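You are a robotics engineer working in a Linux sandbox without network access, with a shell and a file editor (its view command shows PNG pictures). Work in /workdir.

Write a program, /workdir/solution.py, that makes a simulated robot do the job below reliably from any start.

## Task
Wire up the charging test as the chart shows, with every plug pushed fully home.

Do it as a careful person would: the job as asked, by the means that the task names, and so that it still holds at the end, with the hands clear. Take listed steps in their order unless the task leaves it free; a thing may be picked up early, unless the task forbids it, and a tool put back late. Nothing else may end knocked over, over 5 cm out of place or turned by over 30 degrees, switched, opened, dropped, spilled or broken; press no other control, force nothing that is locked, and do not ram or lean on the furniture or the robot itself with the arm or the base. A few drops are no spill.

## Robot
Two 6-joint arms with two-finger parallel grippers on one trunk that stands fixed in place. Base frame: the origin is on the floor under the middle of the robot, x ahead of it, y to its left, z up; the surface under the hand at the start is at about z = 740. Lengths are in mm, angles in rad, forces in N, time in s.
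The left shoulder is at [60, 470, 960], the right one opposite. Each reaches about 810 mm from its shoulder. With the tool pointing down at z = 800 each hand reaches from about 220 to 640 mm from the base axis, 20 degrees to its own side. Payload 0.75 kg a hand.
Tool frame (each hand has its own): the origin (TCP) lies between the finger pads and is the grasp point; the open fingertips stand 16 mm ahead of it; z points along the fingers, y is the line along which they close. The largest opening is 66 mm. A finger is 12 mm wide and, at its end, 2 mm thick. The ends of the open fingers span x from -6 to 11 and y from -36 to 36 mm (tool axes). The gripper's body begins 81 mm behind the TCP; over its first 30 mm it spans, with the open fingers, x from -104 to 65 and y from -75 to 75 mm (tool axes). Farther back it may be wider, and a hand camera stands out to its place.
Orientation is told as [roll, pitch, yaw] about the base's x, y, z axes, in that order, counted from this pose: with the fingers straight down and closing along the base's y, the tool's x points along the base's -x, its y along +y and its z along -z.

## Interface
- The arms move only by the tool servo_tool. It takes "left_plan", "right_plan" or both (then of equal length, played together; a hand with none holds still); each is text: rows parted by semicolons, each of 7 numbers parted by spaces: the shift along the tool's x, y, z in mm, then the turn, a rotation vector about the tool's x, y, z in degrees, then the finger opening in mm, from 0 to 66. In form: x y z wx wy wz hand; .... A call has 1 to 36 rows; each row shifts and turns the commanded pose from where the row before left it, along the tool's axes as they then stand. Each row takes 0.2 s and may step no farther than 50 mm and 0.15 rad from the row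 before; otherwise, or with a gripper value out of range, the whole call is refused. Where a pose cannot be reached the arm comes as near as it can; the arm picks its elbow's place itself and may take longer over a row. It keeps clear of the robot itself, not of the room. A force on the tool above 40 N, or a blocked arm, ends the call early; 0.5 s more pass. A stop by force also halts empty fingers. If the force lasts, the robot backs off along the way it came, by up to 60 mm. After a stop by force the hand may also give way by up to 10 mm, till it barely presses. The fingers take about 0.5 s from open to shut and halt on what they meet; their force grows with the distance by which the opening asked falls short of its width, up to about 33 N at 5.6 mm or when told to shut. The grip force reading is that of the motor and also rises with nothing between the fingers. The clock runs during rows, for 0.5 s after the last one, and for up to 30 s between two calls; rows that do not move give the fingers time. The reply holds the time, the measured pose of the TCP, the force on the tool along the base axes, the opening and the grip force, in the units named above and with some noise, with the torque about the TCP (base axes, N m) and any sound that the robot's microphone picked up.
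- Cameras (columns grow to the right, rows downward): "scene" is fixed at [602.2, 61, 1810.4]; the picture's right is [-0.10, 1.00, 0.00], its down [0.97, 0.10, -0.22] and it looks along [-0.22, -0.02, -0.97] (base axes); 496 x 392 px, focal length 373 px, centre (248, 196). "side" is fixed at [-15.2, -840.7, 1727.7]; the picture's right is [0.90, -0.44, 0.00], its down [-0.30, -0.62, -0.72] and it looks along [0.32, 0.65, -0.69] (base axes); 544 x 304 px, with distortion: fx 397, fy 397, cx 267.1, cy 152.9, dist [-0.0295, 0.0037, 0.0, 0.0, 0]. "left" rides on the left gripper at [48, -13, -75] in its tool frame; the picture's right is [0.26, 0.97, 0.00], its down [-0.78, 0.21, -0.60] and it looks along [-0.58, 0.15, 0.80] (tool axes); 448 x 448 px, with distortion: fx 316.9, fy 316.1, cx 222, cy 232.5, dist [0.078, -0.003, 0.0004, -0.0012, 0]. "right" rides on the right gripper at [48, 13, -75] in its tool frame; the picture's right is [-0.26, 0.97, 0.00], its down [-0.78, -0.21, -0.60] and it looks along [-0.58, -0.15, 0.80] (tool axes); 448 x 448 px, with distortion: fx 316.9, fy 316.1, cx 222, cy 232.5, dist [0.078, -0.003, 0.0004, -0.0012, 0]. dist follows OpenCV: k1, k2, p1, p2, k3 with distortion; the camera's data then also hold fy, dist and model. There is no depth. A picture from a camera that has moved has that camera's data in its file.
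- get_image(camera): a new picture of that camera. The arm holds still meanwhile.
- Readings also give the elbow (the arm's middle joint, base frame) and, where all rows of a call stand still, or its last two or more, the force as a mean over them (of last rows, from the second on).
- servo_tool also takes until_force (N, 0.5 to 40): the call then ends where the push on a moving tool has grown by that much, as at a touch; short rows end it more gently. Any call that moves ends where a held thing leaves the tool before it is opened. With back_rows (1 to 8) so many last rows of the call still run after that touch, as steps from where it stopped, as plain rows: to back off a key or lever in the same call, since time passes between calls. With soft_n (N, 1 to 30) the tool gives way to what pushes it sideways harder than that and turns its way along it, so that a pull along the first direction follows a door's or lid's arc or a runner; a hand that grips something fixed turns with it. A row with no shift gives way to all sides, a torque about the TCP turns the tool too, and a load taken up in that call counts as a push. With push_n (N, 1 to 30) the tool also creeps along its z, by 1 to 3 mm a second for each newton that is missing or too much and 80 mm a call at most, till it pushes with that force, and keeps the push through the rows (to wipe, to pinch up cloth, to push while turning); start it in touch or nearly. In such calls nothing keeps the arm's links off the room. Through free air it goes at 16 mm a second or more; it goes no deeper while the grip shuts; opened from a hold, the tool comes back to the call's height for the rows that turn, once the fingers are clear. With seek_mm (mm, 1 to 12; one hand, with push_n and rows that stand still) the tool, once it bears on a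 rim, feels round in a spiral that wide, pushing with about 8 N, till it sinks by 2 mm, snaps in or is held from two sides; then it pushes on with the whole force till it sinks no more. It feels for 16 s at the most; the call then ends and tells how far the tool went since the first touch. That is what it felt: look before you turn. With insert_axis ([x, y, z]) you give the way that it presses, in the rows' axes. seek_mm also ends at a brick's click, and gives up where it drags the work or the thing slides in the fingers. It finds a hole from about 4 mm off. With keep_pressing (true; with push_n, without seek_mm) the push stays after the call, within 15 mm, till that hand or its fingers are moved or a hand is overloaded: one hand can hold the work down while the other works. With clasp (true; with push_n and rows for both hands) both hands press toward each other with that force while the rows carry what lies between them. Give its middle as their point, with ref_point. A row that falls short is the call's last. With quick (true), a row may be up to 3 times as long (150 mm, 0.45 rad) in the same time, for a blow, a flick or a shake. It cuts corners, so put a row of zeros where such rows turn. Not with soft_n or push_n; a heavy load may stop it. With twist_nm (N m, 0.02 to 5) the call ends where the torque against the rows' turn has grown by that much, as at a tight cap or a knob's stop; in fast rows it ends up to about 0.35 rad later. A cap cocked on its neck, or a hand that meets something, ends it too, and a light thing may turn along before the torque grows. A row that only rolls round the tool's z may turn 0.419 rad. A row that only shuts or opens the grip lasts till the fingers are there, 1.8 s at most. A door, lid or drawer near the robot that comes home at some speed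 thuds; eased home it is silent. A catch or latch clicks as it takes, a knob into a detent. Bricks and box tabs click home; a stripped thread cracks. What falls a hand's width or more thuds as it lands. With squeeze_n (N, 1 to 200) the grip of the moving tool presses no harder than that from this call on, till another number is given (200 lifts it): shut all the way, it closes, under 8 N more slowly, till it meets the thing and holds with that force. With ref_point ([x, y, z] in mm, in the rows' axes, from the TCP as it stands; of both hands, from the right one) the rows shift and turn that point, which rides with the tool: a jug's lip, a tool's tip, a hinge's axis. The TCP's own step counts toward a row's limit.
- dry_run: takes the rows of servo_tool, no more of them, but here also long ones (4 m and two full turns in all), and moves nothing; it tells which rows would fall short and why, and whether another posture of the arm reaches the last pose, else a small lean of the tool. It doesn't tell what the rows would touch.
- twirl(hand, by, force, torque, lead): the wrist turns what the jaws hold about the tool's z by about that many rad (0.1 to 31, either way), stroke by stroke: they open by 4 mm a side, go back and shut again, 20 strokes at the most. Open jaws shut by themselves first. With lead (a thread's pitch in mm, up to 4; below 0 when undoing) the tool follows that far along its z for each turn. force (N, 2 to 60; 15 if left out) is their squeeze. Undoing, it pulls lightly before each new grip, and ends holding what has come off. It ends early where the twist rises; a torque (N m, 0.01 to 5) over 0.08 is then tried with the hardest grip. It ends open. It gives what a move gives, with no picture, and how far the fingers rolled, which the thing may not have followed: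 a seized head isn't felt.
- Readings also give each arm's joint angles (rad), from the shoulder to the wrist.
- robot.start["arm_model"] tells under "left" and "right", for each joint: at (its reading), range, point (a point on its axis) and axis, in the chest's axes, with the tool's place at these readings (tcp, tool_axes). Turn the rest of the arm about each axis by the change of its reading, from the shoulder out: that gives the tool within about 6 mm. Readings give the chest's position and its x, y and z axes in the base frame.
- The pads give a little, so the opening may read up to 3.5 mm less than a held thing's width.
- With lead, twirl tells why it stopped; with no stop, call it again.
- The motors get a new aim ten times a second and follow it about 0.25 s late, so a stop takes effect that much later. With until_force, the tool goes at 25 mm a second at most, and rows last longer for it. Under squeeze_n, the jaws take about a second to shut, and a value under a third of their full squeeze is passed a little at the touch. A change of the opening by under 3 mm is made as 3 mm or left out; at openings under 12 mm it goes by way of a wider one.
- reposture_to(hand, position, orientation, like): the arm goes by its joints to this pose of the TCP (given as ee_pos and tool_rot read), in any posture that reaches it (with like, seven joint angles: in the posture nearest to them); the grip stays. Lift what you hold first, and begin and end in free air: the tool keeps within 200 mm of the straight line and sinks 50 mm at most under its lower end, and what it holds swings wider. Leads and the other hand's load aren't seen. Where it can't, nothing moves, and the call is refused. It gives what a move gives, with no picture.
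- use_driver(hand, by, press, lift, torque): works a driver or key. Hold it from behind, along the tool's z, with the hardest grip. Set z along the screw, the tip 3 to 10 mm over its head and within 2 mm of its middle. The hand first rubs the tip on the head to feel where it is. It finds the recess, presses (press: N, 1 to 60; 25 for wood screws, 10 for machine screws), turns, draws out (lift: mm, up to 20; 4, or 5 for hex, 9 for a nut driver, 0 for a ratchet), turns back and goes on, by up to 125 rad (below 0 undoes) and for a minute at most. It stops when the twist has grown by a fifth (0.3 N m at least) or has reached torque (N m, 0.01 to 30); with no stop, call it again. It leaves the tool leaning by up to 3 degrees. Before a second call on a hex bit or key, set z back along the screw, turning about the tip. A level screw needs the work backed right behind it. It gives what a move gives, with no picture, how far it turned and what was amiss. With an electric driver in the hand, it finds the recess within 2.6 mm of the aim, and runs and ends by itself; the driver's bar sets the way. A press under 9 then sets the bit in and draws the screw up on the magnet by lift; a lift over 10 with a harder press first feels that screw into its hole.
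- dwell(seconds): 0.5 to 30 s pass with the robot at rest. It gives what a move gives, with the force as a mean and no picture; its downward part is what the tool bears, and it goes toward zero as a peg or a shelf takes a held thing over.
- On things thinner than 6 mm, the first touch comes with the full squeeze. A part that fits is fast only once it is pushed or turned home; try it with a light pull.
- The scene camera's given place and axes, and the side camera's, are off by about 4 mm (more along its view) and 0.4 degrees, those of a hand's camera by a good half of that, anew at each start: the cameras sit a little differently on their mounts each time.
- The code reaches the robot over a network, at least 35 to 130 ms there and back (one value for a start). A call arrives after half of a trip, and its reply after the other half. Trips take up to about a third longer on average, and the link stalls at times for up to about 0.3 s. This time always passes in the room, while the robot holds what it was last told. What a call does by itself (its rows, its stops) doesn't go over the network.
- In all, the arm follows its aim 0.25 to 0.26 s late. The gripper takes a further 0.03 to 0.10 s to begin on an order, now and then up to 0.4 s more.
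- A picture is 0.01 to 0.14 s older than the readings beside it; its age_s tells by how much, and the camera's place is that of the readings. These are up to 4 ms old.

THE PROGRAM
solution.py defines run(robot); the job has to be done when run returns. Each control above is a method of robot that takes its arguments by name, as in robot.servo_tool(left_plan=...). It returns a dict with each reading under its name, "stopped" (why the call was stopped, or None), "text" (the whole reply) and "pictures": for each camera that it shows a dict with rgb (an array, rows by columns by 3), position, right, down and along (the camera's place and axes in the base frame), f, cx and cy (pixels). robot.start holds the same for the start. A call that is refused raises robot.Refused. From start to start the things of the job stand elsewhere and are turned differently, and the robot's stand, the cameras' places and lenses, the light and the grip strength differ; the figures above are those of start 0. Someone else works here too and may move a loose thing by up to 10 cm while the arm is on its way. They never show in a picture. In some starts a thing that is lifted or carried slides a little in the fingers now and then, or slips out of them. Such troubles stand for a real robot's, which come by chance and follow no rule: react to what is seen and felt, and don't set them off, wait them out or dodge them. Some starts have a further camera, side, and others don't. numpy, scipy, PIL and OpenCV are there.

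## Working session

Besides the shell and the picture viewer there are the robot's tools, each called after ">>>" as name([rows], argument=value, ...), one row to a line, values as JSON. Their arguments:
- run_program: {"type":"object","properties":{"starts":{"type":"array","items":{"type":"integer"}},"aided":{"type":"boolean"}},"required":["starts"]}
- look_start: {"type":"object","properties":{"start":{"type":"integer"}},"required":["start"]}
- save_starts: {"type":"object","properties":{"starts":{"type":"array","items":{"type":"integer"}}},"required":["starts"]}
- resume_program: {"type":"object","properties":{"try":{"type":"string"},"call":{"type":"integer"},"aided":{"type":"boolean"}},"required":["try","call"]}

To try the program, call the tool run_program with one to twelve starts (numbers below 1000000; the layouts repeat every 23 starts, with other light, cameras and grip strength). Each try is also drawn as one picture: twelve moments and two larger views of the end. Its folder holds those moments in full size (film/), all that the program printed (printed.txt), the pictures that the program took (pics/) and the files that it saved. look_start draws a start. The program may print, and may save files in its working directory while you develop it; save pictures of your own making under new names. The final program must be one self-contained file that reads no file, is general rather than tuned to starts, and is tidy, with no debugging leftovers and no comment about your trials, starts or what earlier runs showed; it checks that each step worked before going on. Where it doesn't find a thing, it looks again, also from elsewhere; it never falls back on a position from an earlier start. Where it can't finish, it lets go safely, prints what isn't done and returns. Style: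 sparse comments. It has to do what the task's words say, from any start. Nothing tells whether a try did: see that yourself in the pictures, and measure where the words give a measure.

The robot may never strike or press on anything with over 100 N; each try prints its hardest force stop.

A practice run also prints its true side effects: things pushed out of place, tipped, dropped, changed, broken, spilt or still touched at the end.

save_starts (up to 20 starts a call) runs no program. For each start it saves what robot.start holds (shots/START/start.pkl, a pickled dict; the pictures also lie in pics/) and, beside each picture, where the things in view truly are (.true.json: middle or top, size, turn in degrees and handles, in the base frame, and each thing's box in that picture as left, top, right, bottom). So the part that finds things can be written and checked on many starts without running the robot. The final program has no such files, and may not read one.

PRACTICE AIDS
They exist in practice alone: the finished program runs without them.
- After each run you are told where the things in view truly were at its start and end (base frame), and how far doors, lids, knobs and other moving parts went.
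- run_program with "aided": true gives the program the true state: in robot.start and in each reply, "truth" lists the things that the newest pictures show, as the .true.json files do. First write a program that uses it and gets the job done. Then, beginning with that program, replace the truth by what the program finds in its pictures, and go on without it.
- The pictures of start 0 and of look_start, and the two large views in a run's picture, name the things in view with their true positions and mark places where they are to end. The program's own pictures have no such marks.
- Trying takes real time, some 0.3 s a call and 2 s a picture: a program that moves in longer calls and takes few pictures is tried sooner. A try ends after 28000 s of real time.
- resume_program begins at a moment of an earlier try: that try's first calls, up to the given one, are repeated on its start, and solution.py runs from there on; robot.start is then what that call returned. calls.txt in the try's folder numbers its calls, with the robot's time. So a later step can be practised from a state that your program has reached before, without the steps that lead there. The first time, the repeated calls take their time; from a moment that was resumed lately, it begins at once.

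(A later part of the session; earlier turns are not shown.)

```bash
cd /workdir && ls && wc -l src/*.py && cat src/a_base.py src/b_view.py
```

```text
cal1.py
cal2.py
cal3.py
cal4.py
dim.pkl
e1.py
e2.py
e3.py
ed.py
exp
fits.pkl
lay.py
lib0.py
mk.sh
mont.py
off.py
pics
pv.py
q1.py
q2.py
q3.py
q4.py
q5.py
q6.py
q7.py
rep.py
runs
sh.sh
shots
solution.py
src
src_015
src_016
src_old
st.py
st.sh
start0
t1.py
t2.py
t3.py
t4.py
taps.py
tools.py
v
vis0.py
zoom.py
  222 src/a_base.py
  212 src/b_view.py
  421 src/c_arm.py
  322 src/d_find.py
   41 src/dbg.py
  228 src/e_hand.py
  337 src/f_job.py
 1783 total
"""Wires up the charging test with two soft arms, guided by the hand cameras.

Lengths are in mm. Poses are (position, rotation matrix) in the bench frame: the origin lies on the
bench top under the front faces of the devices, x points into the sockets, y to the left, z up.
"""
import functools
import itertools
import math

import cv2
import numpy as np
from scipy.spatial.transform import Rotation

HANDS = ("left", "right")
EX, EY, EZ = np.eye(3)
TOOL_DOWN = np.diag([-1.0, 1.0, -1.0])


class Trouble(Exception):
    """A step did not work and may be tried again."""


# ---------------------------------------------------------------- geometry

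def rod(v):
    return cv2.Rodrigues(np.array(v, float))[0]


def unrod(R):
    return Rotation.from_matrix(R).as_rotvec()


def norm(v):
    return np.linalg.norm(v, axis=-1)


def unit(v):
    return v / np.maximum(norm(v), 1e-9)[..., None]


def wrap(a):
    return (a + math.pi) % (2 * math.pi) - math.pi


def turn(yaw):
    return rod(EZ * yaw)


def heading(R):
    return math.atan2(R[1, 0], R[0, 0])


def nearest_rotation(M):
    u, _, v = np.linalg.svd(np.array(M, float))
    return u @ v


def chain(a, b):
    return a[0] + a[1] @ b[0], a[1] @ b[1]


def inverse(a):
    return -a[1].T @ a[0], a[1].T


def shifted(a, d):
    return a[0] + d, a[1]


def at_height(a, z):
    return np.r_[a[0][:2], z], a[1]


def backed(a, distance):
    return a[0] - a[1][:, 2] * distance, a[1]


def placed(points, a):
    return points @ a[1].T + a[0]


def nudged(a, d):
    return a[0] + d[:3], rod(d[3:]) @ a[1]


def gap(a, b):
    """The shift and turn that take pose b to pose a."""
    return np.r_[a[0] - b[0], unrod(a[1] @ b[1].T)]


def lean(tilt, yaw=0.0):
    """Tool orientation with the fingers leaning forward by tilt degrees."""
    return turn(yaw) @ rod(-EY * math.radians(tilt)) @ TOOL_DOWN


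def spread(mm, deg):
    return np.r_[np.broadcast_to(mm, 3), np.radians(np.broadcast_to(deg, 3))]


def pairs(*v):
    return np.array(v, float).reshape(-1, 2)


def oval(a, b, ra, rb, n=12, first=0, last=360):
    t = np.radians(np.linspace(first, last, n, endpoint=abs(last - first) < 360))
    return np.c_[a + ra * np.cos(t), b + rb * np.sin(t)]


def oblong(a, b, ra, rb):
    return pairs(a - ra, b - rb, a + ra, b - rb, a + ra, b + rb, a - ra, b + rb)


# ---------------------------------------------------------------- the equipment

SOCKET_Z = 36.0
PHONES = {"red": 255.0, "green": 163.0, "yellow": -318.0}
# name: plug that fits, y, number of the phone (0 for the screwed-down boxes)
SOCKETS = {
    "HUB 1": ("wide", 80.0, 0), "HUB 2": ("wide", 40.0, 0), "HUB 3": ("wide", 0.05, 0),
    "HUB IN": ("round", -39.9, 0), "SUPPLY OUT": ("round", -119.85, 0),
    "METER IN": ("narrow", -197.8, 0), "METER OUT": ("wide", -237.85, 0),
    "RED phone": ("narrow", 255.0, 1), "GREEN phone": ("narrow", 163.0, 2), "YELLOW phone": ("narrow", -318.0, 3),
}
CHART = [("HUB 1", "GREEN phone"), ("HUB 2", "RED phone"), ("HUB 3", "METER IN"),
         ("METER OUT", "YELLOW phone"), ("SUPPLY OUT", "HUB IN")]
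# kind: half sizes of the body, radii of its long and end edges, length of the metal nose
PLUGS = {"wide": (np.array([15.0, 8.5, 4.5]), (2.3, 0.6), 9.0),
         "narrow": (np.array([13.5, 6.5, 4.0]), (2.0, 0.5), 7.0),
         "round": (np.array([15.0, 5.5, 5.5]), (3.6, 1.2), 10.0)}
# depth, y, half width, height
BOXES = [(84, 20, 82, 50), (120, -120, 37, 60), (84, -218, 42, 50)] + [(155, y, 38, 41) for y in PHONES.values()]
SOLIDS = np.array([[[1.0, y - w, -1], [d, y + w, h - 0.8]] for d, y, w, h in BOXES])
# silhouette of a finger in the tool frame; y counts from its gripping face
FINGER = np.array([[14.77, 15.97, -16.5], [8.24, 2.06, 15.67], [8.24, -0.03, 15.67],
                   [-1.44, -0.15, 15.42], [-13.55, 3.25, -17.96]])
PINCH = np.array([3.4, 0.0, 15.55])

DARK = -np.ones(3) / 3
HUE = {"red": np.array([1, -0.5, -0.5]), "green": np.array([-0.6, 1, -0.4]),
       "yellow": np.array([0.6, 0.4, -1]), "blue": np.array([-0.8, -0.2, 1])}
# advance and outlines of the printed characters, 141 units high
GLYPHS = {
    "1": (114, [pairs(13, 0, 108, 0, 108, 21, 76, 21, 76, 141, 49, 141, 14, 118, 14, 96, 48, 117, 48, 21, 13, 21)]),
    "2": (114, [pairs(7, 0, 106, 0, 106, 23, 40, 23, 49, 35, 90, 71, 103, 96, 100, 123, 82, 140, 56, 143, 27, 136,
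                      8, 103, 37, 101, 43, 116, 57, 121, 71, 116, 75, 102, 69, 87, 23, 43, 7, 20)]),
    "3": (114, [pairs(5, 38, 20, 8, 56, -2, 93, 8, 107, 39, 98, 61, 73, 72, 95, 84, 103, 106, 90, 133, 56, 143,
                      22, 133, 7, 104, 35, 102, 41, 116, 55, 121, 70, 116, 74, 102, 68, 88, 41, 83, 41, 60,
                      71, 55, 78, 41, 72, 25, 56, 20, 41, 26, 33, 41)]),
    "I": (57, [pairs(14, 0, 43, 0, 43, 141, 14, 141)]),
    "N": (148, [pairs(14, 0, 40, 0, 39, 107, 100, 0, 134, 0, 134, 141, 108, 141, 109, 33, 47, 141, 14, 141)]),
    "O": (159, [oval(80, 70.5, 72.5, 74, 14), oval(80, 70.5, 42, 50.5)[::-1]]),
    "U": (148, [np.r_[oval(74, 54, 62, 57, 7, 180, 360), pairs(135, 141, 106, 141),
                      oval(74, 54, 32, 33, 5, 360, 180), pairs(42, 141, 12, 141)]]),
    "T": (125, [pairs(48, 0, 77, 0, 77, 118, 123, 118, 123, 141, 2, 141, 2, 118, 48, 118)]),
}


def word(text, middle, base, height, width):
    at, out = -sum(GLYPHS[c][0] for c in text) / 2, []
    for c in text:
        out += [(g + [at, 0]) * [width / 141, height / 141] + [middle, base] for g in GLYPHS[c][1]]
        at += GLYPHS[c][0]
    return out


class Landmarks:
    """Points along the printed and coloured edges of the devices, with the colour step across each."""

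    def __init__(self):
        self.rows = []
        light = np.array([0.7, 0.3, 0])
        mouths = {"wide": (6.75, 2.94), "narrow": (4.59, 1.6)}
        for kind, y, part in SOCKETS.values():
            z = SOCKET_Z - (0.2 if part else 0)
            mouth = oval(-y, z, 3.37, 3.37) if kind == "round" else oblong(-y, z, *mouths[kind])
            self.front([mouth], DARK, part, x=0.25 if part else 0, weight=2)
        for name in ("1", "2", "3", "IN"):
            y = SOCKETS["HUB " + name][1]
            self.front(word(name, -y - 0.21, 12.4, 11.62, 11.8), DARK)
            self.top(word(name, -y - 0.3, 6.64, 15.41, 15.61), 50, DARK)
        self.front(word("OUT", 119.7, 12.7, 11.04, 10.92), DARK)
        self.top(word("OUT", 119.83, 8.91, 11.08, 10.83), 60.05, DARK)
        self.top([oblong(119.83, 58.65, 25.28, 15.63)], 60.05, -DARK)
        self.top([oblong(217.81, 41.74, 28.39, 11.34)], 50.05, -DARK)
        self.front(word("IN", 197.78, 12.3, 11.79, 11.79) + word("OUT", 237.73, 12.67, 11.07, 10.9), light)
        self.top(word("IN", 197.77, 6.13, 16.27, 15.78) + word("OUT", 237.85, 8.58, 11.66, 10.87), 50.05, light)
        self.front([pairs(179, 0, 204, 0), pairs(232, 0, 257, 0)], HUE["blue"], weight=0.5)
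        for part, (colour, y) in enumerate(PHONES.items(), 1):
            self.front([pairs(-y - 36, 0, -y + 36, 0)], DARK, x=2.92, weight=0.5)
            self.front([pairs(-y - 26, 29.62, -y + 26, 29.62)], HUE[colour], part, x=0.25, weight=0.5)
            self.top([oblong(-y, 73.71, 30.72, 64.85)], 42.88, -HUE[colour], part, weight=0.5)
            self.top([oblong(-y, 44.32, 22.23, 13.5)], 43.1, -DARK, part)
        rows = np.array(self.rows)
        self.point, self.tangent, self.facing, self.step = np.split(rows[:, :12], 4, axis=1)
        self.part, self.weight = rows[:, 12].astype(int), rows[:, 13]

    def front(self, shapes, step, part=0, x=0.0, weight=1.0):
        for g in shapes:
            self.add(np.c_[np.full(len(g), x), -g[:, 0], g[:, 1]], [*-EX, *step, part, weight])

    def top(self, shapes, z, step, part=0, weight=1.0):
        for g in shapes:
            self.add(np.c_[g[:, 1], -g[:, 0], np.full(len(g), z)], [*EZ, *step, part, weight])

    def add(self, corners, tail):
        for a, b in zip(corners, corners[1:] if len(corners) == 2 else np.roll(corners, -1, 0)):
            length = norm(b - a)
            count = int(min(max(2, round(length / 1.6) - 1), length ** 0.62 + 1))
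            for u in np.linspace(1 / length, 1 - 1 / length, count) if length > 2.6 else [0.5]:
                self.rows.append([*(a + u * (b - a)), *((b - a) / length), *tail])

    def placed(self, phones):
        """Points and tangents with each phone shifted and turned in its cradle."""
        point, tangent = self.point.copy(), self.tangent.copy()
        for part, (y, (dx, dy, yaw)) in enumerate(zip(PHONES.values(), phones), 1):
            i, R = self.part == part, turn(yaw)
            point[i] = (point[i] - EY * y) @ R.T + [dx, y + dy, 0]
            tangent[i] = tangent[i] @ R.T
        return point, tangent


MARKS = Landmarks()


# ---------------------------------------------------------------- pictures

class View:
    """One picture with the pose of its camera (axes: right, down, along)."""

    def __init__(self, picture):
        self.rgb = np.ascontiguousarray(picture["rgb"])
        self.soft = cv2.GaussianBlur(self.rgb.astype(np.float32), (0, 0), 0.7)
        self.focal = np.array([picture["f"], picture.get("fy", picture["f"])])
        self.centre = np.array([picture["cx"], picture["cy"]]) - 0.5
        self.dist = np.array(picture.get("dist", np.zeros(5)), float)
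        axes = np.array([picture["right"], picture["down"], picture["along"]]).T
        self.pose = self.given = np.array(picture["position"], float), nearest_rotation(axes)
        self.size = np.array(self.rgb.shape[1::-1])
        self.free = np.ones(self.rgb.shape[:2], np.uint8)

    def pixels(self, local):
        depth = np.maximum(local[..., 2], 1e-3)
        x, y = local[..., 0] / depth, local[..., 1] / depth
        k1, k2, p1, p2 = self.dist[:4]
        r = np.minimum(x * x + y * y, 2.5)
        k = 1 + k1 * r + k2 * r * r
        bent = [x * k + 2 * p1 * x * y + p2 * (r + 2 * x * x), y * k + p1 * (r + 2 * y * y) + 2 * p2 * x * y]
        return np.clip(np.stack(bent, -1) * self.focal + self.centre, -1e4, 1e4)

    def project(self, points):
        return self.pixels((points - self.pose[0]) @ self.pose[1])

    def slopes(self, points):
        """Pixels per mm that each point moves: points by picture axes by space axes."""
        here = self.project(points)
        return np.stack([(self.project(points + 0.05 * a) - here) / 0.05 for a in np.eye(3)], -1)

    def shows(self, uv):
        ok = (uv > 3).all(-1) & (uv < self.size - 4).all(-1)
        i = np.where(ok[..., None], uv, 0).round().astype(int)
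        return ok & (self.free[i[..., 1], i[..., 0]] > 0)

    def sample(self, uv, image):
        uv = uv.astype(np.float32)
        return cv2.remap(image, uv[..., 0], uv[..., 1], cv2.INTER_LINEAR, borderMode=cv2.BORDER_REPLICATE)

    def edges(self, points, tangents):
        uv = self.project(points)
        return uv, unit(self.project(points + 0.2 * tangents) - uv)[:, ::-1] * [1, -1]

    def cover(self, points, margin):
        """Marks the part of the picture behind a convex solid as unusable."""
        hull = cv2.convexHull(self.project(points).round().astype(np.int32))
        cv2.fillConvexPoly(self.free, hull, 0)
        cv2.polylines(self.free, [hull], True, 0, 2 * margin + 1)

    def seek(self, uv, normals, steps, reach, image=None):
        """Offset along each normal to the best matching edge, and a weight from that edge's contrast."""
        along = np.arange(-reach - 1, reach + 1.01, 0.5)
        grid = uv[:, None] + normals[:, None] * along[None, :, None]
        side = (normals[:, ::-1] * [1, -1])[:, None]
        values = sum(self.sample(grid + side * a, self.soft if image is None else image) for a in (-0.8, 0, 0.8)) / 3
        rise = np.einsum("nkc,nc->nk", values[:, 2:] - values[:, :-2], steps)
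        rise /= 25 + values.max((1, 2))[:, None]
        along, mid = along[2:-2], rise[:, 1:-1]
        peak = (mid >= rise[:, 2:]) & (mid > rise[:, :-2])
        score = np.where(peak, np.minimum(mid, 0.12 + 0.2 * mid) * np.exp(-0.5 * (along / (0.7 * reach + 0.5)) ** 2), -1)
        i, row = score.argmax(1), np.arange(len(uv))
        a, b, c = rise[row, i], rise[row, i + 1], rise[row, i + 2]
        offset = along[i] + 0.25 * np.clip((a - c) / np.minimum(a - 2 * b + c, -1e-6), -1, 1)
        return offset, np.where(score.max(1) > 0, np.clip((b - 0.02) / 0.06, 0, 1), 0)

    def gradients(self, image=None):
        image = cv2.GaussianBlur(self.soft if image is None else image, (0, 0), 1.0)
        level = 8 * (cv2.dilate(image.max(2), np.ones((7, 7))) + 25)[..., None]
        gx, gy = cv2.Sobel(image, -1, 1, 0) / level, cv2.Sobel(image, -1, 0, 1) / level
        gain = self.free / (0.03 + np.sqrt((gx * gx + gy * gy).max(2)))
        return cv2.GaussianBlur(np.concatenate([gx, gy], 2) * gain[..., None], (0, 0), 0.8)

    def slide(self, uv, normals, steps, reach, rolls=(0,), zooms=(1,), image=None):
        """The edge points after the shift, roll and zoom that match the picture best."""
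        pad, middle, stride = reach + 60, uv.mean(0), 2 if reach > 12 else 1
        field = np.pad(self.gradients(image), ((pad, pad), (pad, pad), (0, 0)))
        some = np.linspace(0, len(uv) - 1, min(len(uv), 300)).astype(int)
        weights = np.c_[normals[:, :1] * steps, normals[:, 1:] * steps][some].astype(np.float32)
        best = (-np.inf, uv)
        for roll, zoom in itertools.product(rolls, zooms):
            moved = (uv - middle) @ turn(roll)[:2, :2].T * zoom + middle
            cells = np.clip(moved[some].round().astype(int), -50, self.size + 50) + pad
            total = sum(field[y - reach:y + reach + 1:stride, x - reach:x + reach + 1:stride] @ w
                        for (x, y), w in zip(cells, weights))
            at = np.unravel_index(total.argmax(), total.shape)
            if total[at] > best[0]:
                best = total[at], moved + np.array(at[::-1]) * stride - reach
        return best[1]


def hidden(points, eye, solids=SOLIDS):
    ray = eye - points
    ray = np.where(np.abs(ray) < 1e-6, 1e-6, ray)[:, None]
    a, b = (solids[None, :, 0] - points[:, None]) / ray, (solids[None, :, 1] - points[:, None]) / ray
    enter, leave = np.minimum(a, b).max(2), np.maximum(a, b).min(2)
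    return ((enter < leave) & (enter > 0) & (enter < 1)).any(1)


def within(points, solids, margin):
    points = points[:, None]
    return ((points > solids[:, 0] - margin) & (points < solids[:, 1] + margin)).all(2).any(1)


def robust(weights, errors, reach):
    return weights / (1 + (errors / (0.25 * reach)) ** 2) ** 1.5


def fit_pose(view, outline, pose, doubt, reaches, image=None, noise=0.7):
    """Moves a rigid thing till its outline lies on the picture's edges.

    outline(pose) gives points, tangents and colour steps; doubt is the covariance of the given pose.
    Returns the pose, its covariance and the share of the outline that was found.
    """
    first, prior = pose, np.linalg.inv(doubt)
    for reach in reaches:
        points, tangents, steps = outline(pose)
        uv, normals = view.edges(points, tangents)
        ok = view.shows(uv)
        if ok.sum() < 6:
            return first, doubt, 0.0
        offset, weight = view.seek(uv[ok], normals[ok], steps[ok], reach, image)
        pull = np.einsum("nk,nkj->nj", normals[ok], view.slopes(points[ok]))
        J, error = np.c_[pull, np.cross(points[ok] - pose[0], pull)], offset
        for _ in range(4):
            w = robust(weight, error, reach + 1) / noise ** 2
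            H = J.T @ (J * w[:, None]) + prior
            d = np.linalg.solve(H, J.T @ (w * offset) - prior @ gap(pose, first))
            error = offset - J @ d
        pose = nudged(pose, d)
    return pose, np.linalg.inv(H), float(((np.abs(error) < 1.0) & (weight > 0.2)).mean())


def finger_outline(width):
    points, tangents = [], []
    for side in (1, -1):
        corners = (FINGER + EY * width / 2) * [1, side, 1]
        for a, b, count in ((0, 1, 14), (2, 3, 8), (3, 4, 14)):
            points += [corners[a] + u * (corners[b] - corners[a]) for u in np.linspace(0.15, 0.85, count)]
            tangents += [unit(corners[b] - corners[a]) * side] * count
    return np.array(points), np.array(tangents)


def finger_solids(width):
    whole = np.r_[FINGER[1:4], [[19.5, 26, -40], [-22, 5.5, -42], [-22, 26, -42], [22, 5, -40]]]
    return [(whole + EY * width / 2) * [1, side, 1] for side in (1, -1)]


def find_mount(view, mount, width):
    """The hand camera's pose in the tool frame, from where it sees the fingers."""
    points, tangents = finger_outline(width)
    steps = np.tile(DARK, (len(points), 1))
    view.pose = mount
    uv, normals = view.edges(points, tangents)
    goal = view.slide(uv, normals, steps, 40, zooms=np.arange(0.88, 1.13, 0.015))
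    shift = np.zeros(3)
    for _ in range(3):
        error = goal - view.project(points + shift)
        shift += np.linalg.lstsq(view.slopes(points + shift).reshape(-1, 3), error.ravel(), rcond=None)[0]
    pose, _, share = fit_pose(view, lambda p: ((points - PINCH) @ p[1].T + p[0], tangents @ p[1].T, steps),
                              (PINCH + shift, np.eye(3)), np.diag(spread(3, 0.25) ** 2), (5, 3, 2, 2))
    return chain(shifted(inverse(pose), PINCH), mount), share


def orange(image):
    return np.minimum(image[..., 0] - image[..., 1], 1.3 * (image[..., 1] - image[..., 2]))


def plug_corners(kind, pose, grow=0.0):
    signs = np.array(list(itertools.product((-1, 1), repeat=3)))
    return (signs * (PLUGS[kind][0] + grow)) @ pose[1].T + pose[0]


def plug_outline(view, kind, pose):
    """Points along the silhouette of a plug's body, with tangents such that the normals point inward."""
    half, radii, _ = PLUGS[kind]
    eye, points, tangents = (view.pose[0] - pose[0]) @ pose[1], [], []
    for axis, sa, sb in itertools.product(range(3), (-1, 1), (-1, 1)):
        a, b, t, radius = (axis + 1) % 3, (axis + 2) % 3, np.eye(3)[axis], radii[axis > 0]
        core, span = half - radius, half[axis] - (radii[0] if axis else 1.5)
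        if (sa * eye[a] > core[a]) != (sb * eye[b] > core[b]):
            p = core * (sa * np.eye(3)[a] + sb * np.eye(3)[b])
            t = t * np.sign(np.cross(p - eye, t) @ p)
            for u in np.linspace(-span, span, (16, 14, 4)[axis]):
                points.append(p + radius * unit(np.cross(p - eye, t)) + u * t)
                tangents.append(t)
    points, tangents = np.array(points), np.array(tangents)
    stub = np.array([[[-half[0] - 8, -3.6, -3.6], [-half[0] - 0.1, 3.6, 3.6]], [[-half[0] - 30, -3, -5], [-half[0] - 8, 3, 2]]])
    ok = ~hidden(points, eye, stub)
    return points[ok] @ pose[1].T + pose[0], tangents[ok] @ pose[1].T


def fit_plug(view, kind, pose, doubt, reaches, search=0):
    image = -view.soft.mean(2, keepdims=True) if kind == "round" else np.clip(orange(view.soft), 0, None)[..., None]
    image = np.dstack([image, view.soft.max(2), view.soft.max(2)])

    def outline(pose):
        points, tangents = plug_outline(view, kind, pose)
        return points, tangents, np.tile(EX, (len(points), 1))

    if search:
        points, tangents, steps = outline(pose)
        uv, normals = view.edges(points, tangents)
        goal = view.slide(uv, normals, steps, search, rolls=np.radians([-12, -6, 0, 6, 12]), image=image)
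        J = view.slopes(points)
        J = np.concatenate([J, np.cross((points - pose[0])[:, None], J)], 2).reshape(-1, 6)
        pose = nudged(pose, np.linalg.solve(J.T @ J / 10 + np.linalg.inv(doubt), J.T @ (goal - uv).ravel() / 10))
    return fit_pose(view, outline, pose, doubt, reaches, image)
```

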